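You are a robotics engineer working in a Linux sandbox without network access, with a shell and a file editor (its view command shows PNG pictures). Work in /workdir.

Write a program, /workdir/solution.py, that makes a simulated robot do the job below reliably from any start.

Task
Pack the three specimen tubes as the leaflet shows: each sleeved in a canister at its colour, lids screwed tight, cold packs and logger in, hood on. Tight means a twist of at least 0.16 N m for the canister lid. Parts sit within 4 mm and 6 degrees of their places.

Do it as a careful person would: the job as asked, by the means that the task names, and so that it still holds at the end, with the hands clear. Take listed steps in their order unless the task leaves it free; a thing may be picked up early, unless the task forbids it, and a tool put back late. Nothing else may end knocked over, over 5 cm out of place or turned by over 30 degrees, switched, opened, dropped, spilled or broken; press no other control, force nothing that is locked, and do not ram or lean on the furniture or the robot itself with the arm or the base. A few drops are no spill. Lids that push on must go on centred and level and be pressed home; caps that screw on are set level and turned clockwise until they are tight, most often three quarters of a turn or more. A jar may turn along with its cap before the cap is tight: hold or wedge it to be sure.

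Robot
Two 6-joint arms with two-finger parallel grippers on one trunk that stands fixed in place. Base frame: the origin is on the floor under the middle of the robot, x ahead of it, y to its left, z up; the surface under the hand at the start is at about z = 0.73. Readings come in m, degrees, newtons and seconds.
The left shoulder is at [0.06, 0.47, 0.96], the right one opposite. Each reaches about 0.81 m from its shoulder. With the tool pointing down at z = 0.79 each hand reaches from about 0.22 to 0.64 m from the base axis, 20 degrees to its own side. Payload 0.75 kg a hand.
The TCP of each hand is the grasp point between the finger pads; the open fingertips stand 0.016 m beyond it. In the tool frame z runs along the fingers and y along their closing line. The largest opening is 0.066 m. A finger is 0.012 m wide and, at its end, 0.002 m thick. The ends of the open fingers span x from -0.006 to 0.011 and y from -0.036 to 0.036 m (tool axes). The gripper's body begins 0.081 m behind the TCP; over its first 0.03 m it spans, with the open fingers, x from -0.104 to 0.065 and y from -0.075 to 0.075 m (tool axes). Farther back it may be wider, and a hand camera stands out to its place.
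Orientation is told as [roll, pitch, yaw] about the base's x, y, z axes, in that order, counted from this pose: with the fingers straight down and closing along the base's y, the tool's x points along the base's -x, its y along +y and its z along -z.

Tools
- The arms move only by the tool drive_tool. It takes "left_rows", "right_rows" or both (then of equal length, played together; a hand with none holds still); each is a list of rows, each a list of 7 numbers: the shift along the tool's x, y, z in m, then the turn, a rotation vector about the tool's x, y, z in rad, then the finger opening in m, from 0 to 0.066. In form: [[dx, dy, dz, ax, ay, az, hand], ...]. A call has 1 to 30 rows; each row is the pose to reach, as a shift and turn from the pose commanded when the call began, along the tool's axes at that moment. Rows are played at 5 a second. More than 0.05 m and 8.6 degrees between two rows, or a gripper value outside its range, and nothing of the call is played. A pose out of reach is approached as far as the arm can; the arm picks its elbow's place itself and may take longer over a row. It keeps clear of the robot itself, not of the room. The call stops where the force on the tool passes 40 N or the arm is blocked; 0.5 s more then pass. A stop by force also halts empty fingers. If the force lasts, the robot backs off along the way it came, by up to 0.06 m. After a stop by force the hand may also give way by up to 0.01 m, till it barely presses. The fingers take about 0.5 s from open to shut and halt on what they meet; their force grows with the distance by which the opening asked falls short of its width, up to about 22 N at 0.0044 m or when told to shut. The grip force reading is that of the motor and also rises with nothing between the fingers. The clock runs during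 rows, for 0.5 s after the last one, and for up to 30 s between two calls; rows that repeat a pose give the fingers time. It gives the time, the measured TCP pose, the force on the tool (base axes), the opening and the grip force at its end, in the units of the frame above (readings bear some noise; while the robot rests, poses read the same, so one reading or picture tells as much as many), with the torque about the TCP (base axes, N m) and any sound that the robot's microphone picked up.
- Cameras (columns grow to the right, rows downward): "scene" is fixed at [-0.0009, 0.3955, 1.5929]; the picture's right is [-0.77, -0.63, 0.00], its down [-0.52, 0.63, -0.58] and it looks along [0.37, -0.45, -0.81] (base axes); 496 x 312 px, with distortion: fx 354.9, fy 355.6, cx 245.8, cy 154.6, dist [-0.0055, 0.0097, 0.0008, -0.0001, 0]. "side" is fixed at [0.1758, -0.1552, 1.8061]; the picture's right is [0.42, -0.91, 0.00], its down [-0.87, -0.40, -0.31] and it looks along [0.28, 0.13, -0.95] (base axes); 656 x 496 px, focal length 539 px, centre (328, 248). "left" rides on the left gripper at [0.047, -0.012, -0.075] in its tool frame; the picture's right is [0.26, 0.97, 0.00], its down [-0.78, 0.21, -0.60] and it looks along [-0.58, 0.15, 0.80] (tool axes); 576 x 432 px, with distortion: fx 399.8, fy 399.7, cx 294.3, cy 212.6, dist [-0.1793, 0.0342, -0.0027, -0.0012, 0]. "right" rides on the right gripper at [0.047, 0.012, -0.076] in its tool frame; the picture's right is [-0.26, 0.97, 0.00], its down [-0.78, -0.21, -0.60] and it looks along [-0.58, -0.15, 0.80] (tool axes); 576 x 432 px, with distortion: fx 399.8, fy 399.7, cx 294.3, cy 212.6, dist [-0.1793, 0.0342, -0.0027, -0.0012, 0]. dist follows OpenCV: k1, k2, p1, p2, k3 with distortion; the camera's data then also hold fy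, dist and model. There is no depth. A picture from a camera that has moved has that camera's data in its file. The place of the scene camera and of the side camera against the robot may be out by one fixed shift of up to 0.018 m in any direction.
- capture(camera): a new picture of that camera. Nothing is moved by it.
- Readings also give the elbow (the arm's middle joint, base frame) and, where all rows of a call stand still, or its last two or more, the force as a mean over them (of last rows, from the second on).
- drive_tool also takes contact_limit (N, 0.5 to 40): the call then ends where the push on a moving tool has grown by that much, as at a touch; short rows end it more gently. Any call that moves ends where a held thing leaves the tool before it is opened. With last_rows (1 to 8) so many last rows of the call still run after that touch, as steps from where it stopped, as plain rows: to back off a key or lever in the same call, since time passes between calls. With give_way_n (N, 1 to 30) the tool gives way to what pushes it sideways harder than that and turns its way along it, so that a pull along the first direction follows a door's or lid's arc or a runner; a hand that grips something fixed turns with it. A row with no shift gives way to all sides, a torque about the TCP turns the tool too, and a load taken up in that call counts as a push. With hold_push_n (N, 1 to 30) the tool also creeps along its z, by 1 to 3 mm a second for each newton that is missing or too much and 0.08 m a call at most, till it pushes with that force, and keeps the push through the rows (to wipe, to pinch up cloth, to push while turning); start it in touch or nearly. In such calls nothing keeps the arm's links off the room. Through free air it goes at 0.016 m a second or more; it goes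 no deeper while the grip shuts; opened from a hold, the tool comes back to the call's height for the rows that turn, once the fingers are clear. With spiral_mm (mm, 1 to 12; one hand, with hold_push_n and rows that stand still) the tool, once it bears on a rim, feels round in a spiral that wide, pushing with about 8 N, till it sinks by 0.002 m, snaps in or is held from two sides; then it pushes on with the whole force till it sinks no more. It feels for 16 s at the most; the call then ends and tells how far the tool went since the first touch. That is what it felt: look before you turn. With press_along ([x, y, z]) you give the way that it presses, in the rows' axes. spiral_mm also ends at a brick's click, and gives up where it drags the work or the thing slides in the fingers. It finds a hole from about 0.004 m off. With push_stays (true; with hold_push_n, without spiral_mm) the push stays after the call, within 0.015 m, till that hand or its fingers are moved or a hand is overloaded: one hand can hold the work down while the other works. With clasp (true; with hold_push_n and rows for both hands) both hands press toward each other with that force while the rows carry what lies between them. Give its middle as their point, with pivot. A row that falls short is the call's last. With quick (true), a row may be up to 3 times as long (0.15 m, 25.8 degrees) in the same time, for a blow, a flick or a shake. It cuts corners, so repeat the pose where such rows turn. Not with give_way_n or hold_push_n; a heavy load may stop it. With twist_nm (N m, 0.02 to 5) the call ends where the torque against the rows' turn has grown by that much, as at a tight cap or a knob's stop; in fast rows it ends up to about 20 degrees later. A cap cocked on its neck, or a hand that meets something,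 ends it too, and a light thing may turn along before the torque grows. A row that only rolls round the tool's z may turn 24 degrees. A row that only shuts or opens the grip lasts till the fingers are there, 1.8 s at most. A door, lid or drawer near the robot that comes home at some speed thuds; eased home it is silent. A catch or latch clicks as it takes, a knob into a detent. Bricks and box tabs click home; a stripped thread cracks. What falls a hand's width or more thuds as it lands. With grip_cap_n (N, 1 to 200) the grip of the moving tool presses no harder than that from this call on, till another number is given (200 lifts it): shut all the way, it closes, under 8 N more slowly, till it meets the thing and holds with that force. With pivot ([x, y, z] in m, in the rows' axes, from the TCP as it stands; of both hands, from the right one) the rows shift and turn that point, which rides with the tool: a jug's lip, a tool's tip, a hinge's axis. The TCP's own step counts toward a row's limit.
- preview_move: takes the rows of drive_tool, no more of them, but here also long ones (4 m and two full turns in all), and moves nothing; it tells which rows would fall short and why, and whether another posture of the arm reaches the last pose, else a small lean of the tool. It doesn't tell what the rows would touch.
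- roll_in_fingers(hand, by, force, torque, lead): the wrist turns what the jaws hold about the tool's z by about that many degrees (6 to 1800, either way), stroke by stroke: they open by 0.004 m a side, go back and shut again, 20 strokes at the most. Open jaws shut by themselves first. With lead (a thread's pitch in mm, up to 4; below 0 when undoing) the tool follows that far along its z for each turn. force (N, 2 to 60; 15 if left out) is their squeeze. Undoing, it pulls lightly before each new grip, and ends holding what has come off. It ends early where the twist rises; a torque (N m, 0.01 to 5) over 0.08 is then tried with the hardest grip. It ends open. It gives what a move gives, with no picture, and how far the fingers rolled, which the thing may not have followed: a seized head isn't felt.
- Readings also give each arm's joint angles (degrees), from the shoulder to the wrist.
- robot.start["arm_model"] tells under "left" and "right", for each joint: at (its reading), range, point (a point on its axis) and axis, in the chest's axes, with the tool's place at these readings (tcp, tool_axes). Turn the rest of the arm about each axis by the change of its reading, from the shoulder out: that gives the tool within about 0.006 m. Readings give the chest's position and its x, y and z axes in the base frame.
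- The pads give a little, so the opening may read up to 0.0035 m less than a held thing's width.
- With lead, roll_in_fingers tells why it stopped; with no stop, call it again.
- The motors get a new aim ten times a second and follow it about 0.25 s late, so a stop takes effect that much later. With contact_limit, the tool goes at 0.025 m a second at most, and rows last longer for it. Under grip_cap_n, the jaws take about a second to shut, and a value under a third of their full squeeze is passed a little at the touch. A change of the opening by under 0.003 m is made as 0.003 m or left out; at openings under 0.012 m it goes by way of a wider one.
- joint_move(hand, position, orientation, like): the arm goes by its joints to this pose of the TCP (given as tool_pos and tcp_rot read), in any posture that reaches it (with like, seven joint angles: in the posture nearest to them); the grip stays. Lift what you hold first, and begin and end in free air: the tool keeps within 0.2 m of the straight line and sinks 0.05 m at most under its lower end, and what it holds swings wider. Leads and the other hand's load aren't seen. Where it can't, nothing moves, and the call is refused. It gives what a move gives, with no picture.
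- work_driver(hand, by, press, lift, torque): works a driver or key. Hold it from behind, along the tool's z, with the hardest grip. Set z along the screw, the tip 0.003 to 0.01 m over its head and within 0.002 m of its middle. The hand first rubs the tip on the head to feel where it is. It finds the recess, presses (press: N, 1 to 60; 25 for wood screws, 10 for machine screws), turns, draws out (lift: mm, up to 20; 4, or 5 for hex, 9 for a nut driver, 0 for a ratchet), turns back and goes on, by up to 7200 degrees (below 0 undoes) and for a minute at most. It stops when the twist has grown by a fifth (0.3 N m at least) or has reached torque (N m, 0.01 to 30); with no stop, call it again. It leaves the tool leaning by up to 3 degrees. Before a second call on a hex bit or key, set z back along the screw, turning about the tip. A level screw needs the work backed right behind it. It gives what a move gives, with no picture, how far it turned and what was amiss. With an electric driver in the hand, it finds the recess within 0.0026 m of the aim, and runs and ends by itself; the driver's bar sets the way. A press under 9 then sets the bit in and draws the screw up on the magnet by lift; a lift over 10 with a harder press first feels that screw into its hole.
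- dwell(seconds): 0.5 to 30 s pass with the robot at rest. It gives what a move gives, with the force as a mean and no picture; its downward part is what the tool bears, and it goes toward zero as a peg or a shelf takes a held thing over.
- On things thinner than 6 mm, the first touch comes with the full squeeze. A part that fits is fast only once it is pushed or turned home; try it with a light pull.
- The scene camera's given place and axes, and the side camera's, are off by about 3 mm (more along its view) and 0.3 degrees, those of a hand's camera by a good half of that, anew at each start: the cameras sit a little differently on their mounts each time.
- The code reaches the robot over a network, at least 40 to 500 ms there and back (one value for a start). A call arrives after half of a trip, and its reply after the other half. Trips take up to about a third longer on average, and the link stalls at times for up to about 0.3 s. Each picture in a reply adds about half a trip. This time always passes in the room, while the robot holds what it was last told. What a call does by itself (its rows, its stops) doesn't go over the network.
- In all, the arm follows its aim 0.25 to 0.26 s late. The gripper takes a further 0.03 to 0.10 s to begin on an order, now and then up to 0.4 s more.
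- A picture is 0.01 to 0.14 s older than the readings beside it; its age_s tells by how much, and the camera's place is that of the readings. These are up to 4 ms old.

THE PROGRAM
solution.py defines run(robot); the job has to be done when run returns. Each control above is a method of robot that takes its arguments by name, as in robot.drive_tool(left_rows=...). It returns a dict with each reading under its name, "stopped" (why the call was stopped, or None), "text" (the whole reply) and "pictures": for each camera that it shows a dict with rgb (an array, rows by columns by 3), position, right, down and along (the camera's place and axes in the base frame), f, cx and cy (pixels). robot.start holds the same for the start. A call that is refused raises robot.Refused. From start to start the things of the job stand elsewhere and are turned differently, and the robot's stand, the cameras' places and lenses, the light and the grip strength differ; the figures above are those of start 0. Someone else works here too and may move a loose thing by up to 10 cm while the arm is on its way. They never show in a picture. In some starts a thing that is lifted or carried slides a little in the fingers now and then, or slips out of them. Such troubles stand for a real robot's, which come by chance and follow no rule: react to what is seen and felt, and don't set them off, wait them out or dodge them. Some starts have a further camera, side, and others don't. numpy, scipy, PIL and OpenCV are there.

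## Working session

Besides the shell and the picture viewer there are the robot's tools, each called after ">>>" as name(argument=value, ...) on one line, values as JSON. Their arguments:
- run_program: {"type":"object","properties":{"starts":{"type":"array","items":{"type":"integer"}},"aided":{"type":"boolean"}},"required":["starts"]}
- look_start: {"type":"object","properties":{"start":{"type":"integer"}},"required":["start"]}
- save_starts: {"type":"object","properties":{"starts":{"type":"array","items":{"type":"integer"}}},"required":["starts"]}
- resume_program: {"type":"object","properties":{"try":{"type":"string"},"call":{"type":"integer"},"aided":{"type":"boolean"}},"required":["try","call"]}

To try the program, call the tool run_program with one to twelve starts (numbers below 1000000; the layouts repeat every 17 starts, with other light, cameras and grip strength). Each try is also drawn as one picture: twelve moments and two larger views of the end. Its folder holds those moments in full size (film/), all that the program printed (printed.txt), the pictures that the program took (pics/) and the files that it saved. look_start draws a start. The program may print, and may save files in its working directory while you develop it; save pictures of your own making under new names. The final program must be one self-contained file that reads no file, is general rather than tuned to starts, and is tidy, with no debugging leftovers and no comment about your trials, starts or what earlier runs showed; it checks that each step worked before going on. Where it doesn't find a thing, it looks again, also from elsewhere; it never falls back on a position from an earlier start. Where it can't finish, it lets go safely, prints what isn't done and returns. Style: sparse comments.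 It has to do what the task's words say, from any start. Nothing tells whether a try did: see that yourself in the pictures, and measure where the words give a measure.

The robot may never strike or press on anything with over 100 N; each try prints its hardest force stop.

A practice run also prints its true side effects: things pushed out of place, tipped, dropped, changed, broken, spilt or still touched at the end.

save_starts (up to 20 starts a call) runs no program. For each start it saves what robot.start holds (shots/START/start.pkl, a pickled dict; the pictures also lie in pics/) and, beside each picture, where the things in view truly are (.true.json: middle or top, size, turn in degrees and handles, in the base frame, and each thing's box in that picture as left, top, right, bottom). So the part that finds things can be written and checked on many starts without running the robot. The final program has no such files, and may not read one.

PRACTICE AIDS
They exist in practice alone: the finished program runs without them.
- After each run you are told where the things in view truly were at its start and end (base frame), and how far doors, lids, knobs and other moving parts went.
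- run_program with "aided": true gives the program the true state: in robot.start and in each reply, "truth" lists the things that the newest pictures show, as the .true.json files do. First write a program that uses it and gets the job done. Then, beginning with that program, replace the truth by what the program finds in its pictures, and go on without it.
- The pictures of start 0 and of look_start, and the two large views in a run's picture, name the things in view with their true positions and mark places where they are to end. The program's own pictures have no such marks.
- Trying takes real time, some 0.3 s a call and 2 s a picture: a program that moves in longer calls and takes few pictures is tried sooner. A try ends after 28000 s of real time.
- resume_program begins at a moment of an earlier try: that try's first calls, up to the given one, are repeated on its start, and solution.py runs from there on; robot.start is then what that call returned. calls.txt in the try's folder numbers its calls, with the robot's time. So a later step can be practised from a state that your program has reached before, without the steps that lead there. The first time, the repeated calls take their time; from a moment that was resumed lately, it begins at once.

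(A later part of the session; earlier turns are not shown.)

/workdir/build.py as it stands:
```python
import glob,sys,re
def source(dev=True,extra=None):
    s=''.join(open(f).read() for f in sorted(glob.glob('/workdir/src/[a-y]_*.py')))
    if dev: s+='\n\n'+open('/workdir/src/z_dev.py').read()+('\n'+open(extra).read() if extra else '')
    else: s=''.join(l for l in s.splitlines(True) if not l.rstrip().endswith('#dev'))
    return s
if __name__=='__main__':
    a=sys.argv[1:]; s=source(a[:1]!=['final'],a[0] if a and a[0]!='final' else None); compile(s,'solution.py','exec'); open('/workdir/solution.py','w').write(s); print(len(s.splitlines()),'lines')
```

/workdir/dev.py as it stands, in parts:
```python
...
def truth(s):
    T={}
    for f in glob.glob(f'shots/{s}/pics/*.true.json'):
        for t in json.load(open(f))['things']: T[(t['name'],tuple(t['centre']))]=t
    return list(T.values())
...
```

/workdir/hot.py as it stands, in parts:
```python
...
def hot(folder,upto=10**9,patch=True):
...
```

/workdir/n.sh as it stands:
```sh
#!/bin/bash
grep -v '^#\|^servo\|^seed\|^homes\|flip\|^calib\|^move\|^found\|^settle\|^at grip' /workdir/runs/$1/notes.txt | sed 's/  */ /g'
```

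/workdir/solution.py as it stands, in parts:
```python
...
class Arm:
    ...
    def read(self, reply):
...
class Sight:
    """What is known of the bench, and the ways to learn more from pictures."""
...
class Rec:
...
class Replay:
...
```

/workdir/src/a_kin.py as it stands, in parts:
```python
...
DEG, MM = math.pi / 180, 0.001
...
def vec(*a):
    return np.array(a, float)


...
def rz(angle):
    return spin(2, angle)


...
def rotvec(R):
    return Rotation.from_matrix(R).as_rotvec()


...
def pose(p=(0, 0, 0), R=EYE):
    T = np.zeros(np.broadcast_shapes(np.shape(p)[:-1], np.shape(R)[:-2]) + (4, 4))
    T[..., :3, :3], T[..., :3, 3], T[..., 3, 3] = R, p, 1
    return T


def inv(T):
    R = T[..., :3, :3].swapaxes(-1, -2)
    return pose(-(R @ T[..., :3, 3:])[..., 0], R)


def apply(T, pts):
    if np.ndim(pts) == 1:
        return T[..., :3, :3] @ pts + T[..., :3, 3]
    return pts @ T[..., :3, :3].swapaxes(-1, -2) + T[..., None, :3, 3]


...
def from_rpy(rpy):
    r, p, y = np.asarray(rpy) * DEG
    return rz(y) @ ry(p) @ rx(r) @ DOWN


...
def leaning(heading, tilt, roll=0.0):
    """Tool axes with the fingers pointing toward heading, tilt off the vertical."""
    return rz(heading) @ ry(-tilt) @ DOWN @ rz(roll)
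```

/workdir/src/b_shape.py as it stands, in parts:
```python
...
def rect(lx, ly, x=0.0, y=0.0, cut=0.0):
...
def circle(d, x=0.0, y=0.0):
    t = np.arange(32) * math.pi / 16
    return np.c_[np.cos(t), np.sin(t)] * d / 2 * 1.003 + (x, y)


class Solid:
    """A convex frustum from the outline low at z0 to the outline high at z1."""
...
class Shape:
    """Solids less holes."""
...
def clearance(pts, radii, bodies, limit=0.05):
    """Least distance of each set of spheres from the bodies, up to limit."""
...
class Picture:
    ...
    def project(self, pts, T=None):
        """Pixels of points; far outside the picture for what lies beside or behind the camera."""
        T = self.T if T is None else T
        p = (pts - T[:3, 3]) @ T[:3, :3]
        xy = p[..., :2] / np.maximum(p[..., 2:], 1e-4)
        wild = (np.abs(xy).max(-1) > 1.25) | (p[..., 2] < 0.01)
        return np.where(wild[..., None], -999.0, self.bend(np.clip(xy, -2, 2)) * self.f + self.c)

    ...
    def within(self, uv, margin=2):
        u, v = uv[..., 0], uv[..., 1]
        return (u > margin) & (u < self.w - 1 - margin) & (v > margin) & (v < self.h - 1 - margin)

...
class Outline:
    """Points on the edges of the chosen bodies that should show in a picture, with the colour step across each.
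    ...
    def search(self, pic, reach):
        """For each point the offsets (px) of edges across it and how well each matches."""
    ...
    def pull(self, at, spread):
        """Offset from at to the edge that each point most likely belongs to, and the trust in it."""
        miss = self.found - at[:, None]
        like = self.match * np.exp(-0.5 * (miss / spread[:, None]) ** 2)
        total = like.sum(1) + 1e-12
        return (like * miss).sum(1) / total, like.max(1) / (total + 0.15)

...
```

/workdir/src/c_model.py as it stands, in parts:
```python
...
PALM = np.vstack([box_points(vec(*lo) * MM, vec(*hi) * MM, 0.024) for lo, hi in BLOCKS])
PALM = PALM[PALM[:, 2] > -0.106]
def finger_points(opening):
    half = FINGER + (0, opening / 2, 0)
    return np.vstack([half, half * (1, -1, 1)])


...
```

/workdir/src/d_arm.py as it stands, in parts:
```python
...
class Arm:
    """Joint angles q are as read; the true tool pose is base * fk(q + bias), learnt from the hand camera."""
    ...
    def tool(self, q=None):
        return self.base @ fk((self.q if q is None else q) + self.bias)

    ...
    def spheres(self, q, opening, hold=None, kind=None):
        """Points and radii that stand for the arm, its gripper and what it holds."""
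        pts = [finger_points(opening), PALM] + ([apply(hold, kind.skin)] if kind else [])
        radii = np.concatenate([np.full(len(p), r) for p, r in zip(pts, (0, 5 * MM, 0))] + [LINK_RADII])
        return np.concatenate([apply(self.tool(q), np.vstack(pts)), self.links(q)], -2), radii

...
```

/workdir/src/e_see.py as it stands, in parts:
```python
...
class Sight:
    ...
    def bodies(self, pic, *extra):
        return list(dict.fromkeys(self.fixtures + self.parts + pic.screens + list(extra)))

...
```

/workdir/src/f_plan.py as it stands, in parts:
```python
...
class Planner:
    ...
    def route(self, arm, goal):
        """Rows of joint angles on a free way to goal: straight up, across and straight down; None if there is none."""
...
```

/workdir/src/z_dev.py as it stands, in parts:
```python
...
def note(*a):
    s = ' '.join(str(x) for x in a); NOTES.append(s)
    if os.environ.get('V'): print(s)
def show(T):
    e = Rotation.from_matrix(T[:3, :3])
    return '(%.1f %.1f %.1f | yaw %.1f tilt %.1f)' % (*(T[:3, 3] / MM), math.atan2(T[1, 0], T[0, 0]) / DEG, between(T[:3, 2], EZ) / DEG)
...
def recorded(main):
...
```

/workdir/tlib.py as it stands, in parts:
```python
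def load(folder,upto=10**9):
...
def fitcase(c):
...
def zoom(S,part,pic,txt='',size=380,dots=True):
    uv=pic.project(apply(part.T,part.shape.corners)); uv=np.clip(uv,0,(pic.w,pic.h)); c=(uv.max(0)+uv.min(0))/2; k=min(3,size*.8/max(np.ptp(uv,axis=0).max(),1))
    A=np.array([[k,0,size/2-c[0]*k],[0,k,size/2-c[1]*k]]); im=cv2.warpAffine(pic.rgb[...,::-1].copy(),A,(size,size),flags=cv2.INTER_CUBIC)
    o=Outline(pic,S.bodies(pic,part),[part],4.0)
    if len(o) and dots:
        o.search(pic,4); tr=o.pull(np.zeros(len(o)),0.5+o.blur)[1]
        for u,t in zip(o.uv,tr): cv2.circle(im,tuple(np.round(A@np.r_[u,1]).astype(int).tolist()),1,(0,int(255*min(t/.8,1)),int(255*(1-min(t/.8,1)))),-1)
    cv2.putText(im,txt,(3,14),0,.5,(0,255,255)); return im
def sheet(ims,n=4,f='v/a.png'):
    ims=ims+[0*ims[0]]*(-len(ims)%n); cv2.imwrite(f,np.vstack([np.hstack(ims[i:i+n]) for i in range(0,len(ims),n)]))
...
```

```bash
cd /workdir && for s in 0 1 7 10 13; do echo == $s; ./n.sh 009_start$s | grep -v 'missed the hood' | grep 'SETBACK\|press\|STEP\|lose\|again' | cut -c1-150 | head -24; done
```

```text
== 0
STEP finding the parts
STEP canisters in the pockets
STEP sleeves in the canisters
STEP tubes in the sleeves
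STEP lids screwed tight
STEP cold packs in
STEP logger in
STEP hood on
lose hood (40.9 -296.9 71.8 | yaw 90.4 tilt 1.0)
lose hood (40.0 -297.5 72.0 | yaw 90.1 tilt 1.2)
lose hood (39.4 -296.7 72.0 | yaw 90.4 tilt 0.9)
lose hood (39.5 -297.1 72.0 | yaw 90.0 tilt 1.2)
lose hood (39.8 -296.2 72.2 | yaw 90.1 tilt 0.8)
lose hood (39.7 -297.2 72.0 | yaw 90.4 tilt 1.0)
lose hood (40.5 -296.7 72.2 | yaw 90.1 tilt 0.8)
lose hood (38.5 -295.9 70.8 | yaw 90.2 tilt 0.7)
== 1
STEP finding the parts
STEP canisters in the pockets
STEP sleeves in the canisters
STEP tubes in the sleeves
STEP lids screwed tight
STEP cold packs in
SETBACK right hand out of reach, approached as far as the arm can: row 15 (row 15: the arm would meet the robot's body; short by 0.004 m and 1.0 degre
SETBACK right hand out of reach, approached as far as the arm can: row 19 (row 19: the arm would meet the robot's body; short by 0.005 m and 1.0 degre
SETBACK right hand out of reach, approached as far as the arm can: row 21 (row 21: the arm would meet the robot's body; short by 0.006 m and 0.0 degre
SETBACK right hand out of reach, approached as far as the arm can: row 19 (row 19: the arm would meet the robot's body; short by 0.003 m and 0.0 degre
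SETBACK right hand out of reach, approached as far as the arm can: row 19 (row 19: the arm would meet the robot's body; short by 0.004 m and 0.0 degre
SETBACK out of the right arm's reach
SETBACK right hand out of reach, approached as far as the arm can: row 17 (row 17: the arm would meet the robot's body; short by 0.003 m and 1.0 degre
SETBACK out of the right arm's reach
== 7
STEP finding the parts
STEP canisters in the pockets
STEP sleeves in the canisters
STEP tubes in the sleeves
STEP lids screwed tight
STEP cold packs in
STEP logger in
STEP hood on
lose hood (41.3 -296.2 71.1 | yaw 90.3 tilt 1.0)
lose hood (40.0 -293.8 70.5 | yaw 89.9 tilt 0.5)
lose hood (40.4 -296.6 71.0 | yaw 90.3 tilt 1.0)
lose hood (38.7 -293.5 70.2 | yaw 90.0 tilt 0.3)
lose hood (39.1 -297.5 71.1 | yaw 89.9 tilt 0.9)
lose hood (36.7 -296.2 70.7 | yaw 89.8 tilt 1.0)
lose hood (35.3 -295.2 70.4 | yaw 89.9 tilt 1.1)
lose hood (36.2 -298.1 70.9 | yaw 89.9 tilt 1.2)
== 10
STEP finding the parts
STEP canisters in the pockets
STEP sleeves in the canisters
STEP tubes in the sleeves
STEP lids screwed tight
STEP cold packs in
STEP logger in
STEP hood on
lose hood (40.8 -295.9 71.1 | yaw 90.3 tilt 0.9)
lose hood (38.6 -293.8 72.0 | yaw 90.0 tilt 0.6)
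lose hood (38.6 -295.8 71.5 | yaw 90.1 tilt 0.9)
lose hood (39.2 -293.9 72.0 | yaw 90.2 tilt 0.6)
lose hood (39.3 -293.0 71.5 | yaw 90.2 tilt 0.5)
lose hood (37.7 -293.6 71.7 | yaw 89.7 tilt 0.3)
lose hood (36.2 -294.7 72.1 | yaw 90.0 tilt 0.5)
lose hood (37.3 -295.1 71.3 | yaw 90.2 tilt 0.9)
== 13
STEP finding the parts
STEP canisters in the pockets
left again canister 0.55 441 [ 0.1 1.1 -0.9 0.4 0.2 -0. ]
STEP sleeves in the canisters
STEP tubes in the sleeves
STEP lids screwed tight
STEP cold packs in
STEP logger in
STEP hood on
lose hood (41.2 -297.0 71.7 | yaw 90.3 tilt 1.2)
lose hood (41.1 -296.0 72.0 | yaw 90.2 tilt 0.9)
lose hood (42.1 -296.2 72.0 | yaw 90.2 tilt 0.8)
lose hood (39.0 -296.4 71.7 | yaw 90.0 tilt 1.3)
lose hood (37.4 -294.9 71.3 | yaw 89.9 tilt 0.4)
lose hood (36.6 -294.2 71.2 | yaw 89.9 tilt 0.7)
lose hood (36.7 -296.3 71.8 | yaw 90.4 tilt 1.2)
lose hood (37.2 -295.9 71.9 | yaw 90.3 tilt 0.9)
```

```bash
cd /workdir && cat hot.py dev.py | head -60; python - <<'E'
import build,dev,sys,pickle; exec(build.source())
start,log=pickle.load(open('runs/009_start1/log.pkl','rb'))
for i,(n,k,rep) in enumerate(log):
    if isinstance(rep,dict) and 'short by' in rep['text']:
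        T=pose(rep['right_tool_pos'],from_rpy(rep['right_tcp_rot']))
        pts=apply(T,np.vstack([finger_points(rep['right_width']),PALM]))
        j=pts[:,0].argmin()
        print(i,rep['right_tool_pos'],rep['right_tcp_rot'],rep['right_joint angles'],rep['right_elbow'],'nearest',pts[j].round(3))
        print('   ',[l for l in rep['text'].split('\n') if 'short by' in l][0][:400])
E
```

```text
# hot(folder, upto): replays a run with its own solution.py up to a call, then swaps in the current functions and methods
import sys,types,ast,gc,build
def hot(folder,upto=10**9,patch=True):
    M=types.ModuleType('M'); sys.modules['M']=M; exec(open(folder+'/solution.py').read(),M.__dict__)
    r=M.Replay(folder); r.stop=upto; jobs=[]; old=M.Scout.__init__
    def init(s,*a): jobs.append(s); old(s,*a)
    M.Scout.__init__=init
    try: (M.main if hasattr(M,'main') else M.run_final)(M.Rec(r))
    except BaseException as e: print('ended',r.i,repr(e))
    if patch: swap(M)
    return M,jobs[0],r
def swap(M):
    def run(node,ns): exec(compile(ast.Module([node],[]),'new','exec'),M.__dict__,ns)
    for n in ast.parse(build.source()).body:
        if isinstance(n,ast.FunctionDef): run(n,M.__dict__)
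        elif isinstance(n,ast.ClassDef) and hasattr(M,n.name):
            for f in n.body:
                if isinstance(f,ast.FunctionDef): ns={}; run(f,ns); setattr(getattr(M,n.name),f.name,ns[f.name])
        elif isinstance(n,ast.ClassDef) or (isinstance(n,ast.Assign) and not all(hasattr(M,x.id) for t in n.targets for x in ast.walk(t) if isinstance(x,ast.Name))): run(n,M.__dict__)
import json,glob,pickle,cv2,numpy as np
np.set_printoptions(precision=4,suppress=True,linewidth=170)
def proj(d,p):
    q=np.asarray(p,float)-d['position']; z=q@np.array(d['along']); x=q@np.array(d['right'])/z; y=q@np.array(d['down'])/z
    k1,k2,p1,p2,k3=d.get('dist',np.zeros(5)); r=x*x+y*y; g=1+k1*r+k2*r*r
    return np.stack([d['cx']+d['f']*(x*g+2*p1*x*y+p2*(r+2*x*x)), d['cy']+d.get('fy',d['f'])*(y*g+p1*(r+2*y*y)+2*p2*x*y)],-1)
def ortho(d,z,x0,x1,y0,y1,res):
    X,Y=np.meshgrid(np.arange(x1,x0,-res),np.arange(y1,y0,-res),indexing='ij')
    uv=proj(d,np.stack([X,Y,np.full_like(X,z)],-1)).astype('f4')
    return cv2.remap(d['rgb'][...,::-1].copy(),uv[...,0],uv[...,1],cv2.INTER_CUBIC)
def start(s): return pickle.load(open(f'shots/{s}/start.pkl','rb'))
def truth(s):
    T={}
    for f in glob.glob(f'shots/{s}/pics/*.true.json'):
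        for t in json.load(open(f))['things']: T[(t['name'],tuple(t['centre']))]=t
    return list(T.values())
def off(s):
    c=[t for t in truth(s) if 'logger' in t['name']][0]['centre']; return np.array([c[0]-0.3,c[1]+0.13,0])
def pic(f):
    d={k:(np.array(v) if isinstance(v,list) else v) for k,v in json.load(open(f[:-4]+'.json')).items()}; d['rgb']=cv2.imread(f)[...,::-1].copy(); return d
def scatter(x,y,c=None,title='',w=320,h=260):
    x,y=np.asarray(x,float),np.asarray(y,float); im=np.full((h,w,3),255,'u1'); lo=np.array([x.min(),y.min()]); hi=np.array([x.max(),y.max()])+1e-9
    P=lambda a,b:(int(8+(a-lo[0])/(hi[0]-lo[0])*(w-16)),int(h-20-(b-lo[1])/(hi[1]-lo[1])*(h-40)))
    cv2.line(im,P(lo[0],0),P(hi[0],0),(190,)*3); cv2.line(im,P(0,lo[1]),P(0,hi[1]),(190,)*3)
    for i in range(len(x)): cv2.circle(im,P(x[i],y[i]),1,(0,0,0) if c is None else [(255,0,0),(0,160,0),(0,0,255)][int(c[i])+1],-1)
    cv2.putText(im,'%s y %.2f..%.2f'%(title,lo[1],hi[1]),(4,13),0,.42,(0,0,0)); cv2.putText(im,'x %.2f..%.2f'%(lo[0],hi[0]),(4,h-4),0,.42,(0,0,0)); cv2.rectangle(im,(0,0),(w-1,h-1),(0,0,0)); return im
511 [0.2651, -0.5479, 0.781] [8.9, 15.3, -95.8] [-36.8, 7.6, 0.0, 150.4, 40.3, 28.0, 23.3] [0.139, -0.5289, 1.2492] nearest [ 0.17 -0.6   0.85]
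    right hand out of reach, approached as far as the arm can: row 15 (row 15: the arm would meet the robot's body; short by 0.004 m and 1.0 degrees)
517 [0.2589, -0.5351, 0.7776] [-9.3, 12.0, 79.8] [-6.2, 4.1, 0.0, 157.5, -52.7, 15.8, -36.3] [0.1401, -0.4792, 1.2551] nearest [ 0.17 -0.52  0.86]
    right hand out of reach, approached as far as the arm can: row 19 (row 19: the arm would meet the robot's body; short by 0.005 m and 1.0 degrees)
522 [0.2623, -0.5397, 0.7762] [-9.7, -1.5, 82.5] [-22.7, 4.0, 0.0, 156.1, 19.7, 11.6, -124.2] [0.134, -0.501, 1.255] nearest [ 0.17 -0.55  0.86]
    right hand out of reach, approached as far as the arm can: row 21 (row 21: the arm would meet the robot's body; short by 0.006 m and 0.0 degrees)
528 [0.2618, -0.5427, 0.7781] [9.5, 1.3, -97.8] [-23.3, 3.5, 0.0, 155.8, 17.9, 12.5, 57.3] [0.1309, -0.5012, 1.2558] nearest [ 0.17 -0.57  0.86]
    right hand out of reach, approached as far as the arm can: row 19 (row 19: the arm would meet the robot's body; short by 0.003 m and 0.0 degrees)
534 [0.26, -0.5353, 0.7753] [-9.8, 11.9, 80.2] [-6.3, 4.7, 0.0, 157.7, -57.0, 14.8, -32.6] [0.1439, -0.4789, 1.254] nearest [ 0.17 -0.52  0.86]
    right hand out of reach, approached as far as the arm can: row 19 (row 19: the arm would meet the robot's body; short by 0.004 m and 0.0 degrees)
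542 [0.2666, -0.5488, 0.7803] [8.6, 15.6, -95.6] [-36.9, 8.2, 0.0, 149.7, 39.8, 28.6, 23.6] [0.1411, -0.531, 1.248] nearest [ 0.17 -0.6   0.85]
    right hand out of reach, approached as far as the arm can: row 17 (row 17: the arm would meet the robot's body; short by 0.003 m and 1.0 degrees)
```

View /workdir/runs/009_start1/film.png

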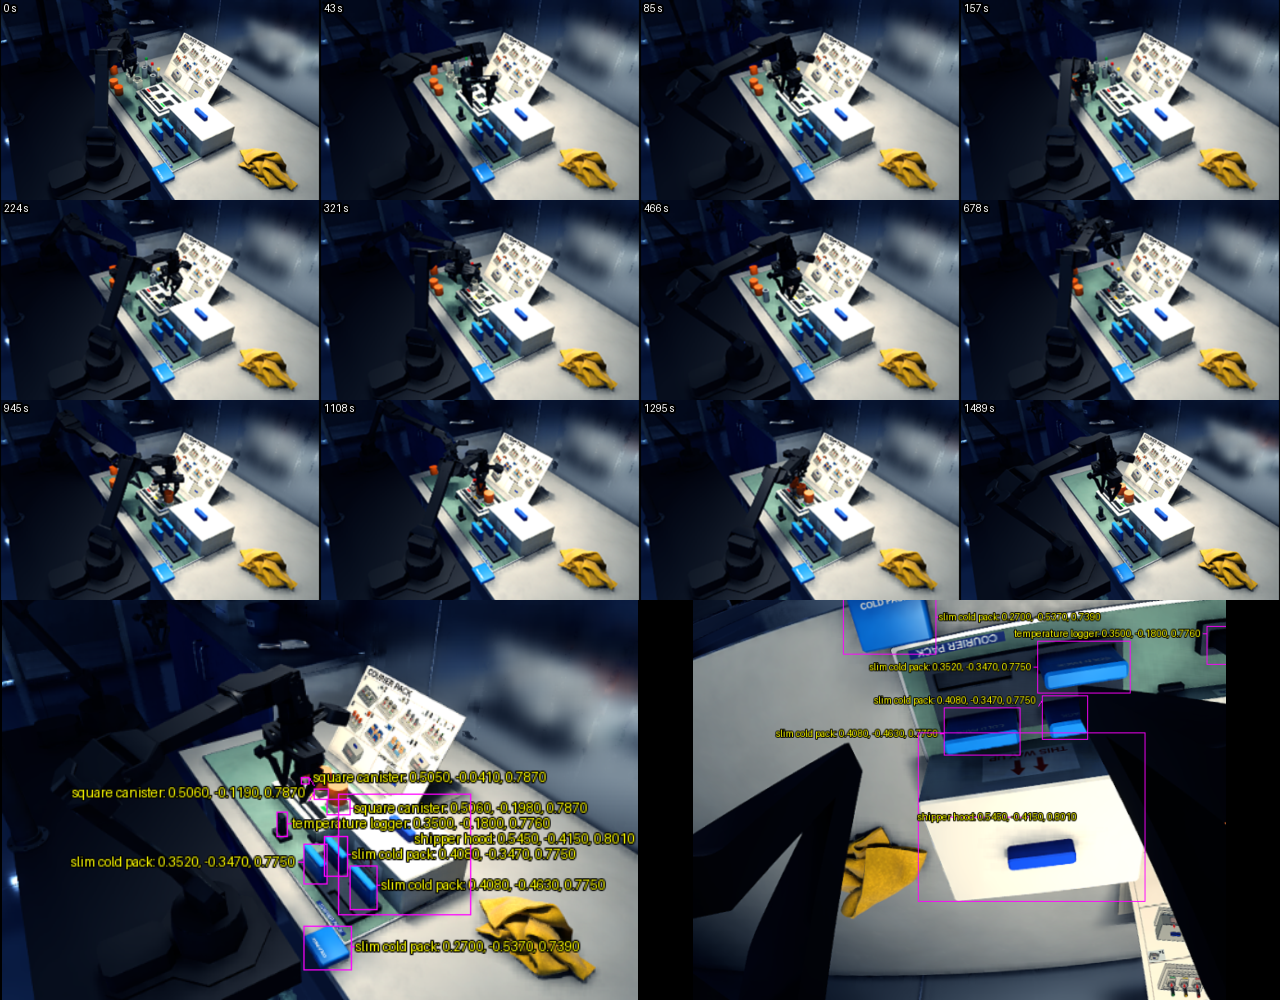

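```bash
cd /workdir && export OMP_NUM_THREADS=1 && cat tlib.py | head -40; cat rp.py; python - <<'E'
import dev
for t in dev.truth(1):
    if 'hood' in t['name'] or 'pack' in t['name']: print({k:v for k,v in t.items() if k!='box'})
E
grep -n "STEP hood" -A22 runs/009_start0/notes.txt | cut -c1-120
```

```text
def load(folder,upto=10**9):
    r=Replay(folder); W,_=find_bench(Picture(r.start['pictures']['scene'])); S=Sight(); A={h:Arm(r,h,W) for h in('left','right')}; A['left'].other=A['right']; A['right'].other=A['left']; P={'left':[],'right':[]}
    for i,(n,k,rep) in enumerate(r.log[:upto]):
        if isinstance(rep,str): continue
        if n!='capture': [a.read(rep) for a in A.values()]
        elif k['camera'] in A:
            a=A[k['camera']]; pic=Picture(r.reply(i)['pictures'][a.name]); a.sharpen(pic.read@inv(a.read_mount),.01); S.place_camera(pic,a); P[a.name].append(pic)
    s=int(folder.split('start')[1])%17; truth=r.start.get('truth') or dev.truth(s)
    return S,A,P,dev.off(s)+[.455,-.07,.73],truth
def err(p,truth,o):
    T=[t for t in truth if p.kind.name.split()[0] in t['name'].split() and (p.kind is LID)==('lid' in t['name'])]
    if not T: return '?'
    t=min(T,key=lambda t:norm(t['centre']-o-p.at)); d=norm(t['centre']-o-p.at)/MM
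    if d>25 and p.kind is LID: return '(m%.2f)'%p.merit
    dy=(math.atan2(p.T[1,0],p.T[0,0])/DEG-t['yaw']+45)%90-45; dt=between(p.T[:3,2],EZ)/DEG-t['tilt']
    return '%.1f'%d+('y%.0f'%dy if abs(dy)>1.5 and not p.kind.round else '')+('t%.0f'%dt if abs(dt)>1.5 else '')+'(m%.2f)'%p.merit
KINDS={k.name:k for k in NEEDED}
def fitcase(c):
    S=Sight(); S.parts=[Part(KINDS[n],T) for n,T,_ in c['parts']]; part=Part(KINDS[c['kind']],c['T']); S.parts.append(part); pics=[]
    for d in c['pics']:
        p=Picture.__new__(Picture); p.__dict__.update(d); scr=[]
        for sol,T in d['screens']:
            ss=[]
            for x in sol: s=Solid.__new__(Solid); s.__dict__.update(x); ss.append(s)
            scr.append(Body(Shape(ss),T))
        p.screens=scr; pics.append(p)
    return S,part,pics
def zoom(S,part,pic,txt='',size=380,dots=True):
    uv=pic.project(apply(part.T,part.shape.corners)); uv=np.clip(uv,0,(pic.w,pic.h)); c=(uv.max(0)+uv.min(0))/2; k=min(3,size*.8/max(np.ptp(uv,axis=0).max(),1))
    A=np.array([[k,0,size/2-c[0]*k],[0,k,size/2-c[1]*k]]); im=cv2.warpAffine(pic.rgb[...,::-1].copy(),A,(size,size),flags=cv2.INTER_CUBIC)
    o=Outline(pic,S.bodies(pic,part),[part],4.0)
    if len(o) and dots:
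        o.search(pic,4); tr=o.pull(np.zeros(len(o)),0.5+o.blur)[1]
        for u,t in zip(o.uv,tr): cv2.circle(im,tuple(np.round(A@np.r_[u,1]).astype(int).tolist()),1,(0,int(255*min(t/.8,1)),int(255*(1-min(t/.8,1)))),-1)
    cv2.putText(im,txt,(3,14),0,.5,(0,255,255)); return im
def sheet(ims,n=4,f='v/a.png'):
    ims=ims+[0*ims[0]]*(-len(ims)%n); cv2.imwrite(f,np.vstack([np.hstack(ims[i:i+n]) for i in range(0,len(ims),n)]))
def true_of(r,i,name,near,o):
    for j in range(i-1,max(i-3,0),-1):
        T=[t for t in r.log[j][2].get('truth',[]) if name.split()[0] in t['name'].split() and (name=='lid')==('lid' in t['name']) and norm(t['centre']-o-near)<.02]
# replays a run with its own solution.py, keeping every best_fit (part, pics, poses) for offline work:  rp.py folder
import sys,types
folder=sys.argv[1]; M=types.ModuleType('M'); sys.modules['M']=M; exec(open(folder+'/solution.py').read(),M.__dict__); import copy,pickle,cv2,numpy as np
r=M.Replay(folder); OUT=[]; old=M.Sight.best_fit
def hook(self,part,pics,starts,doubt,enough=.04):
    m=old(self,part,pics,starts,doubt,enough)
    OUT.append(dict(i=r.i,kind=part.kind.name,held=bool(part.holder),T=part.T,starts=starts,doubt=doubt,m=m,parts=[(p.kind.name,p.T,p.placed) for p in self.parts if p is not part],
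       pics=[dict(rgb=p.rgb,f=p.f,c=p.c,dist=p.dist,T=p.T,h=p.h,w=p.w,mask=None,sure=p.sure,screens=[([(s.__dict__) for s in b.shape.solids],b.T) for b in p.screens]) for p in pics]))
    return m
M.Sight.best_fit=hook
R=M.Rec(r)
try: M.main(R) if hasattr(M,"main") else M.run_final(R)
except BaseException as e: print('ended',repr(e))
pickle.dump(OUT,open(folder+'/fits.pkl','wb')); print(len(OUT))
{'name': 'slim cold pack', 'centre': [0.27, -0.537, 0.739], 'size': [0.083, 0.018, 0.066], 'yaw': -92.0, 'tilt': 90, 'foot_top_z': [0.73, 0.748]}
{'name': 'slim cold pack', 'centre': [0.352, -0.347, 0.775], 'size': [0.083, 0.018, 0.066], 'yaw': -90.0, 'tilt': 0, 'foot_top_z': [0.742, 0.808]}
{'name': 'slim cold pack', 'centre': [0.408, -0.463, 0.775], 'size': [0.083, 0.018, 0.066], 'yaw': -90.0, 'tilt': 0, 'foot_top_z': [0.742, 0.808]}
{'name': 'slim cold pack', 'centre': [0.408, -0.347, 0.775], 'size': [0.083, 0.018, 0.066], 'yaw': -90.0, 'tilt': 0, 'foot_top_z': [0.742, 0.808]}
{'name': 'shipper hood', 'centre': [0.545, -0.415, 0.801], 'size': [0.26, 0.186, 0.126], 'yaw': -90.0, 'tilt': 0, 'foot_top_z': [0.738, 0.864]}
1248:STEP hood on
1249-plan hood 0.4  goal
1250-move right 25 [  6.42  20.83  -0.82  13.27  71.06 -86.52]
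1251-#596 drive_tool 
1252-servo right [ 0.    0.04  0.12  0.16 -0.23 -0.16] [-1. -1.  1.  1. -1. -1.] [ 0.1  0.5 -0.8  0.1 -0.1  0.1]
1253-#597 capture right
1254-pick hood right 0.67 180 [-0.3 -2.1  0.8  1.   0.4  0.2] (40.9 -296.9 71.8 | yaw 90.4 tilt 1.0) tilt 12
1255-#598 drive_tool 
1256-servo right [ 0.07 -0.02  0.16  0.03 -0.19  0.14] [ 1.  1.  1.  1. -1. -1.] [-0.4  0.5 -0.6  0.  -0.  -0.1]
1257-at grip [-0.4  0.5 -0.6  0.  -0.  -0.1] [ 2.   1.6 -0.6]
1258-#599 drive_tool 
1259-grasp hood 19.5
1260-#600 drive_tool 
1261-lose hood (40.9 -296.9 71.8 | yaw 90.4 tilt 1.0)
1262-#601 drive_tool 
1263-SETBACK missed the hood
1264-move right 15 [ 31.33  34.27 -14.76 -32.29  96.36 -50.56]
1265-#602 drive_tool 
1266-servo right [-0.13  0.1  -0.1   0.13  0.2  -0.02] [ 1.  1. -1. -1.  1.  1.] [-0.2 -0.8 -0.3 -0.   0.2 -0.3]
1267-#603 capture right
1268-move right 13 [  6.23  31.91 -16.67   3.26  96.71 -40.5 ]
1269-#604 drive_tool 
1270-servo right [-0.05  0.15 -0.02 -0.06 -0.15 -0.11] [-1. -1. -1.  1.  1.  1.] [ 0.6 -0.5 -1.2 -0.  -0.   0.1]
```

```bash
cd /workdir && export OMP_NUM_THREADS=1 && cat > hd.py <<'E'
# collects the right hand's pictures of the hood with their fitted camera poses
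import sys,pickle; from hot import *
import numpy as np
s=sys.argv[1]; upto=int(sys.argv[2])
M=types.ModuleType('M'); sys.modules['M']=M; exec(open('runs/%s/solution.py'%s).read(),M.__dict__)
r=M.Replay('runs/'+s); r.stop=upto; out=[]; old=M.Sight.look
def look(self,arm):
    p=old(self,arm); out.append(dict(i=r.i,rgb=p.rgb,f=p.f,c=p.c,dist=p.dist,T=p.T,h=p.h,w=p.w,mask=None,sure=p.sure,arm=arm.name,screens=[([(s.__dict__) for s in b.shape.solids],b.T) for b in p.screens])); return p
M.Sight.look=look
try: M.run_final(M.Rec(r))
except BaseException as e: print(repr(e))
pickle.dump(out,open('runs/%s/looks.pkl'%s,'wb')); print(len(out))
E
(time python hd.py 009_start0 700) & (python hd.py 009_start7 700); wait
```

```text
Stopped (missed the hood). Not done: hood on.
178
Stopped (missed the hood). Not done: hood on.
171
real	2m33.216s
user	2m32.103s
sys	0m0.628s
```

```bash
cd /workdir && export OMP_NUM_THREADS=1 && cat > hd2.py <<'E'
import build,dev,sys,pickle; exec(build.source()); exec(open('tlib.py').read())
L=[d for d in pickle.load(open('runs/009_start0/looks.pkl','rb')) if d['i']>=597]
S,part,pics=fitcase(dict(parts=[],kind='hood',T=pose((.040,-.295,.071),rz(90*DEG)),pics=L))
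ims=[]
for p in pics[:6]:
    im=cv2.resize(p.rgb[...,::-1],None,fx=1.1,fy=1.1); 
    for u in Outline(p,S.bodies(p,part),[part],4.0).uv: cv2.circle(im,tuple(np.round(u*1.1).astype(int).tolist()),1,(0,0,255),-1)
    ims.append(im)
sheet(ims,2)
E
python hd2.py
```

```text
(no output)
```

View /workdir/v/a.png

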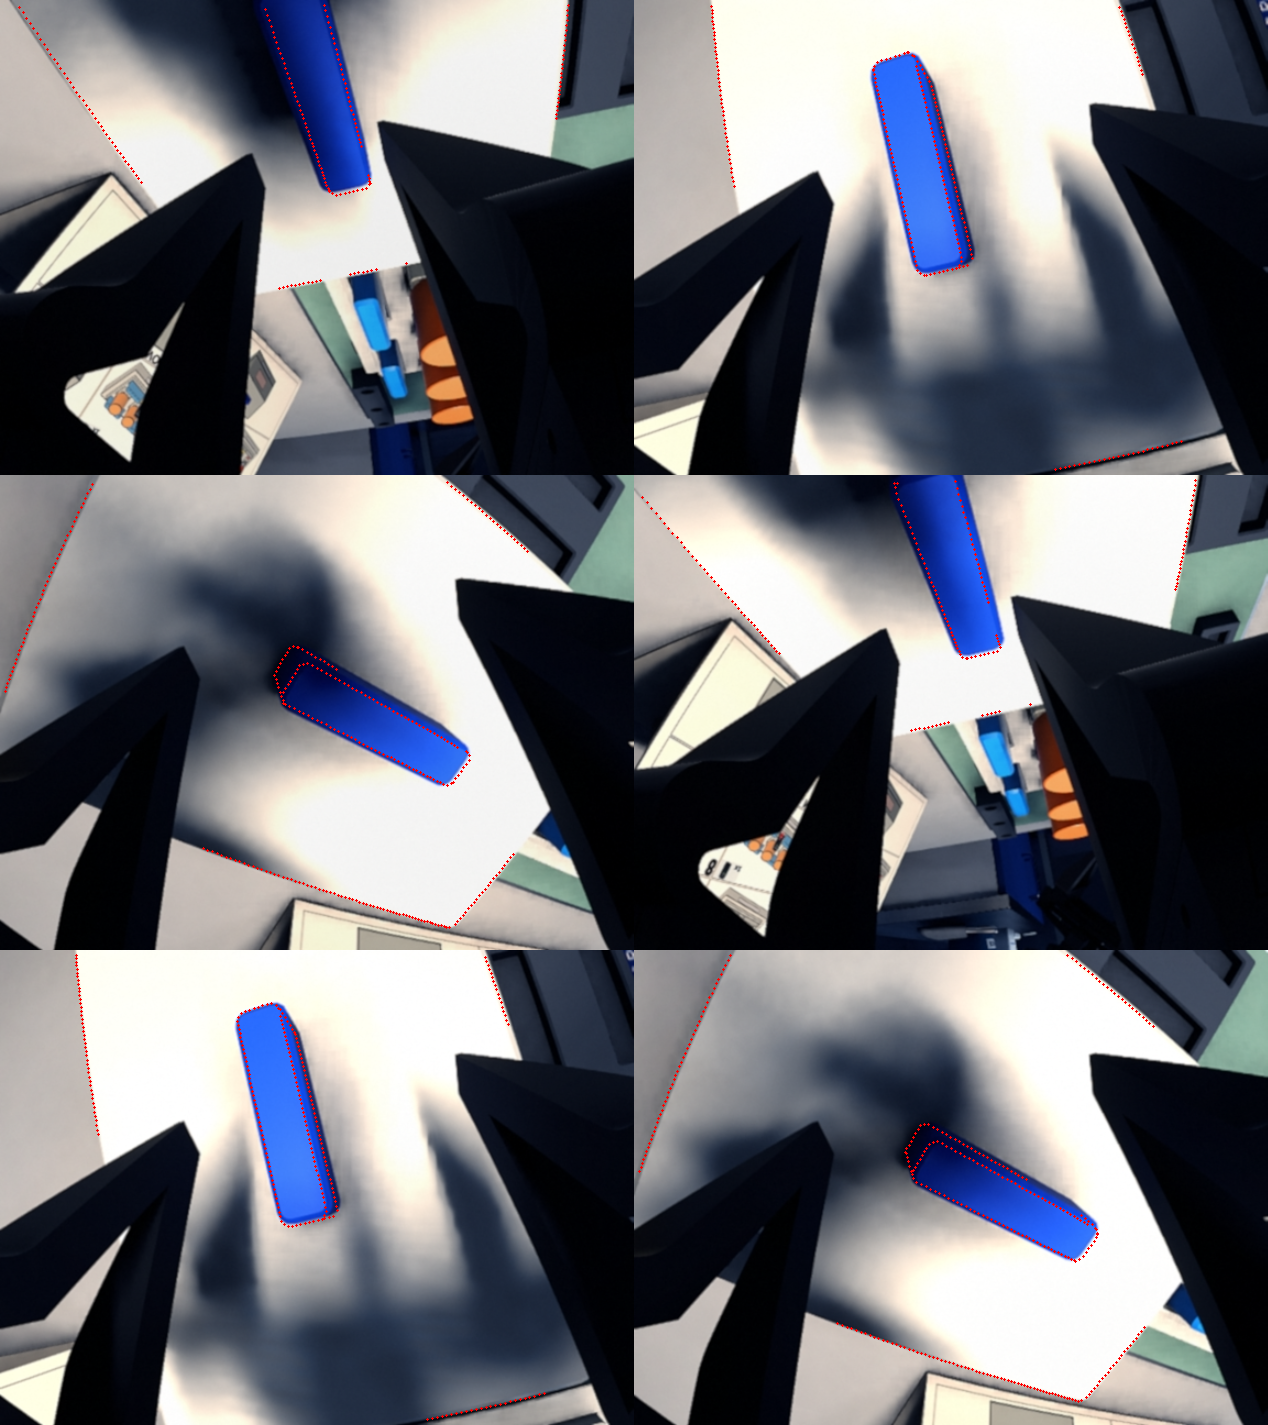

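```bash
cd /workdir && export OMP_NUM_THREADS=1 && cat > hd3.py <<'E'
import build,dev,sys,pickle; exec(build.source()); exec(open('tlib.py').read())
sets=[]
for s in (0,7):
    r=Replay('runs/009_start%d'%s); o=dev.off(s)+[.455,-.07,.73]
    L=pickle.load(open('runs/009_start%d/looks.pkl'%s,'rb')); 
    for d in L:
        t=[t for t in r.log[d['i']-1][2].get('truth',[]) or r.log[d['i']-2][2].get('truth',[]) if 'hood' in t['name']]
        if t and d['sure'] and d['arm']=='right' and np.abs(np.array(t[0]['centre'])-o-(.040,-.295,.071)).max()<.0006:
            S,part,pics=fitcase(dict(parts=[],kind='hood',T=pose((.040,-.295,.071),rz(90*DEG)),pics=[d]))
            if pics[0].within(pics[0].project(vec(.04,-.295,.13)),30): sets.append((S,part,pics[0]))
print(len(sets)); sets=sets[::max(1,len(sets)//24)]
def shape(p):
    top,L,Wd,c,lx,ly=p
    return Shape([Solid(rect(lx,ly,cut=2),-63,top,(245,240,235),(65,75,85)),Solid(rect(L,Wd,cut=c),top-.1,63-c,(35,85,240),(5,20,110),edges='bw'),Solid(rect(L,Wd,cut=c),63-c,63,(35,85,240),(25,70,220),rect(L-2*c,Wd-2*c,cut=c*.5),'b')])
def score(p):
    tot=[]
    for S,part,pic in sets:
        part.shape=shape(p); o=Outline(pic,S.bodies(pic,part),[part],4.0)
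        if len(o)>10: o.search(pic,4); tot.append(o.pull(np.zeros(len(o)),0.5+o.blur)[1].mean())
    return np.mean(tot)
p=vec(36,80,20,3,260,186); best=score(p); print(best)
for st in (2,1,.5):
    for _ in range(2):
        for k in range(6):
            for sg in (1,-1):
                q=p.copy(); q[k]+=sg*st
                if q[3]<.5: continue
                v=score(q)
                if v>best: p,best=q,v
    print(st,p,best)
ims=[]
for S,part,pic in sets[::3][:8]: part.shape=shape(p); ims.append(zoom(S,part,pic))
sheet(ims)
E
python hd3.py
```

```text
12
0.6300203937790574
2 [ 36.  78.  20.   3. 260. 186.] 0.6355995001732554
1 [ 37.  79.  19.   2. 260. 184.] 0.672355920367242
0.5 [ 37.5  79.   19.    1.5 259.5 184. ] 0.6809657537789496
```

View /workdir/v/a.png

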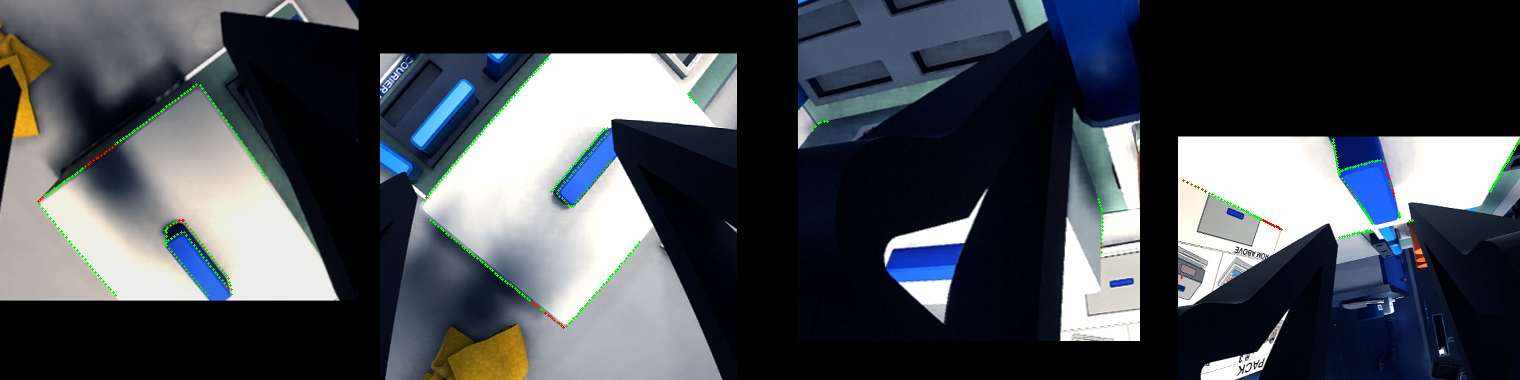

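```bash
cd /workdir && export OMP_NUM_THREADS=1 && grep -n "SETBACK left" -B12 -A14 runs/009_start4/notes.txt | cut -c1-150; cat > q.py <<'E'
from hot import *
import numpy as np,re
n=[l for l in open('runs/009_start4/notes.txt').read().split('SETBACK left')[0].split('\n') if l.startswith('#')][-1]; n=int(n.split()[0][1:]); print(n)
M,J,r=hot('runs/009_start4',n+1)
L,R=J.arms; globals().update({k:v for k,v in vars(M).items() if not k.startswith('__')})
for a in (L,R):
    print(a.name,show(a.tool()),a.q/DEG)
    pts,rad=a.spheres(a.q,a.width)
    for k,b in enumerate(a.other.bodies()):
        c=clearance(pts[:,None],rad[:,None],[b],0.2); print('  vs',k,round(c.min()/MM),c.argmin(),len(c))
print(J.planner.route(L,L.home) is None, J.planner.route(R,R.home) is None)
pickle.dump((L.q,R.q),open('/tmp/q.pkl','wb'))
E
python q.py
```

```text
303-servo left [ 0.11  0.01 -0.14  0.18  0.15 -0.11] [-1.  1. -1.  1.  1.  1.] [ 1.5  0.7  0.6  0.1 -0.1  0.2]
304-settle left [-1.6 -0.8 -0.6]
305-#104 drive_tool 
306-servo left [ 0.1  -0.01  0.68 -0.09 -0.43  0.14] [-1. -0.  1. -1. -1.  1.] [-0.5  2.2 -3.2  0.2  0.2 -0. ]
307-settle left [ 0.6 -2.3  3.2]
308-#105 drive_tool 
309-servo left [ 0.09 -0.04  0.5  -0.12 -0.45 -0.01] [-1.  0. -1.  1.  1. -1.] [-0.1  1.1 -2.  -0.1  0.1  0.1]
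310-settle left [ 0.2 -1.1  2. ]
311-#106 drive_tool 
312-  down to 0 miss [-0.9   0.93 -0.46] [ 0.4 -1.1 -1.3] None
313-#107 drive_tool 
314-#108 drive_tool 
315:SETBACK left hand out of reach, approached as far as the arm can: row 2 (row 2: the arm would meet the other arm; short by 0.005 m and 0.0 degrees
316-#109 drive_tool 
317-plan canister 1.0  goal
318-#110 joint_move 
319-SETBACK no free way for the left arm
320-plan canister 1.6  goal
321-SETBACK no free way for the left arm
322-plan canister 2.0  goal
323-SETBACK no free way for the left arm
324-plan canister 2.1  goal
325-SETBACK no free way for the left arm
326-plan canister 2.3  goal
327-SETBACK no free way for the left arm
328-plan canister 2.4  goal
329-SETBACK no free way for the left arm
108
ended 109 Done('end')
left (-159.0 67.1 60.0 | yaw 89.3 tilt 178.7) [-59.38  51.8  -31.22  -0.42  68.51  27.18]
  vs 0 3 200 265
  vs 1 200 0 265
  vs 2 31 262 265
right (-51.4 -75.9 134.7 | yaw -179.4 tilt 136.2) [ 51.79  27.46  11.85 -63.88  41.44  98.43]
  vs 0 1 237 265
  vs 1 200 0 265
  vs 2 32 262 265
True False
```

```bash
cd /workdir && cat build.py; cat x4.py | head -40; cat > x5.py <<'E'
def main(robot):
    W=pose(); A={h:Arm(robot,h,W) for h in('left','right')}; a=A['right']; a.other=A['left']; A['left'].other=a
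    for y in (-0.55,-0.47,-0.3):
        for yaw in (0,45,90,135):
            for z in (0.745,0.775,0.80):
                xs=np.arange(0.33,0.19,-0.005)
                T=pose(np.c_[xs,0*xs+y,0*xs+z],leaning(0,0,yaw*DEG)); T=np.concatenate([pose((0.36,y,0.85),leaning(0,0,yaw*DEG))[None],T])[:30]
                local=inv(a.reading)@T
                rows=np.c_[local[:,:3,3],rotvec(local[:,:3,:3]),np.full(len(T),0.066)]
                try: rep=robot.preview_move(right_rows=rows.tolist())
                except robot.Refused as e: note(y,yaw,z,'refused',e); continue
                note(y,yaw,z,rep['text'][:260].replace('\n',' | '))
run=recorded(main)
E
python build.py x5.py
```

```text
import glob,sys,re
def source(dev=True,extra=None):
    s=''.join(open(f).read() for f in sorted(glob.glob('/workdir/src/[a-y]_*.py')))
    if dev: s+='\n\n'+open('/workdir/src/z_dev.py').read()+('\n'+open(extra).read() if extra else '')
    else: s=''.join(l for l in s.splitlines(True) if not l.rstrip().endswith('#dev'))
    return s
if __name__=='__main__':
    a=sys.argv[1:]; s=source(a[:1]!=['final'],a[0] if a and a[0]!='final' else None); compile(s,'solution.py','exec'); open('/workdir/solution.py','w').write(s); print(len(s.splitlines()),'lines')
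def run(robot):
    import re
    def extra(r): return ' '.join(l for l in r['text'].split('\n') if l and not l.startswith(('left_', 'right_', 'chest', 'clock', 'left joints', 'right joints', 'stops so')))
    out = open('notes.txt', 'w'); P = lambda *a: print(*a, file=out, flush=True)
    r = robot.start; L = pose(r['left_tool_pos'], from_rpy(r['left_tcp_rot']))
    def rows(*Ts): return [np.r_[(inv(L) @ T)[:3, 3], rotvec((inv(L) @ T)[:3, :3]), .066].tolist() for T in Ts]
    for y in (0.15, 0.0):
        for x in (-.1, 0, .08, .12, .16, .2, .24):
            R = leaning(-90 * DEG, 0); t = robot.preview_move(left_rows=rows(pose((.25, .15, 1.05), R), pose((x, y, 1.05), R), pose((x, y, .75), R)))['text']; P('down', x, y, t[:330].replace('\n', ' '))
    for x in (.28, .3, .32, .34):
        for roll in (0, 90):
            R = leaning(-10 * DEG, 60 * DEG, roll * DEG); t = robot.preview_move(left_rows=rows(pose((.3, .1, 1.0), R), pose((x, 0, 1.0), R), pose((x, 0, .75), R)))['text']; P('lean', x, roll, t[:330].replace('\n', ' '))
    def roll(degs, w, first=None, **k):
        R = [[0, 0, 0, 0, 0, d * DEG, w] for d in degs]
        if first: R = [first] + R
        r = robot.drive_tool(right_rows=R, **k); return r
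    for grip, twist, first, step in ((12, .15, None, 6), (12, .26, None, 6), (200, .26, None, 6), (200, .26, [0, 0, 0, -.019, .005, 0, 0], 6), (200, .4, None, 3), (12, .1, None, 6), (12, 5, None, 6), (8, 5, None, 6), (200, .15, None, 3)):
        a = roll([0] * 5, 0, grip_cap_n=grip); b = roll(step * np.arange(1, 6), 0, first, twist_nm=twist)
        turn = b['right_joint angles'][6] - a['right_joint angles'][6]
        P(grip, twist, bool(first), step, 'g', a['right_grip_force'], 'turn %.1f' % turn, a['right_moment'], b['right_moment'], np.subtract(b['right_tool_pos'], a['right_tool_pos']).round(4), extra(b)[:100])
        roll([0, 0], .062); c = roll(np.linspace(0, -turn, 5)[1:], .062); P('   back', c['right_moment'], c['right_tool_pos'])
    a = roll([0] * 5, 0, grip_cap_n=200)
    for d in (-6, -6, -6, -6, 3, 3, 3, 3, 3, 3, 3, 3, 3, 3, 3, 3):
        b = roll([d / 2, d], 0); P(d, b['right_joint angles'][6], b['right_moment'], extra(b))
2394 lines
```

>>> run_program(starts=[1])

```text
start 1: the program ran to its end; ended at 8 s after 36 calls; force stops 0; side effects: none; picture: runs/010_start1/film.png
truly, at the start (base frame, m): square canister middle [0.5, 0.329, 0.767], turned 108.0 degrees; absorbent sleeve middle [0.535, 0.25, 0.776], turned -90.0 degrees; red capped specimen tube middle [0.61, 0.17, 0.786], turned -90.0 degrees; square canister middle [0.455, 0.17, 0.771], turned -90.0 degrees; absorbent sleeve middle [0.553, 0.168, 0.776], turned 4.0 degrees; yellow capped specimen tube middle [0.61, 0.09, 0.786], turned -90.0 degrees; square canister middle [0.464, 0.087, 0.771], turned 100.0 degrees; absorbent sleeve middle [0.552, 0.057, 0.776], turned -161.0 degrees; green capped specimen tube middle [0.61, 0.25, 0.786], turned -90.0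 degrees; slim cold pack middle [0.27, -0.537, 0.739], turned -92.0 degrees; slim cold pack middle [0.352, -0.347, 0.775], turned -90.0 degrees; slim cold pack middle [0.408, -0.463, 0.775], turned -90.0 degrees; slim cold pack middle [0.408, -0.347, 0.775], turned -90.0 degrees; temperature logger middle [0.35, -0.18, 0.776], turned -90.0 degrees; shipper hood middle [0.545, -0.415, 0.801], turned -90.0 degrees; canister lid middle [0.403, 0.325, 0.76], turned -33.0 degrees
truly, at the end (base frame, m): square canister middle [0.5, 0.329, 0.767], turned 108.0 degrees; absorbent sleeve middle [0.535, 0.25, 0.776], turned -90.0 degrees; red capped specimen tube middle [0.61, 0.17, 0.786], turned -90.0 degrees; square canister middle [0.455, 0.17, 0.771], turned -90.0 degrees; absorbent sleeve middle [0.553, 0.168, 0.776], turned 4.0 degrees; yellow capped specimen tube middle [0.61, 0.09, 0.786], turned -90.0 degrees; square canister middle [0.464, 0.087, 0.771], turned 100.0 degrees; absorbent sleeve middle [0.552, 0.057, 0.776], turned -161.0 degrees; green capped specimen tube middle [0.61, 0.25, 0.786], turned -90.0 degrees; slim cold pack middle [0.27, -0.537, 0.739], turned -92.0 degrees; slim cold pack middle [0.352, -0.347, 0.775], turned -90.0 degrees; slim cold pack middle [0.408, -0.463, 0.775], turned -90.0 degrees; slim cold pack middle [0.408, -0.347, 0.775], turned -90.0 degrees; temperature logger middle [0.35, -0.18, 0.776], turned -90.0 degrees; shipper hood middle [0.545, -0.415, 0.801], turned -90.0 degrees; canister lid middle [0.403, 0.325, 0.76], turned -33.0 degrees
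cpu 0 setbacks 0
```

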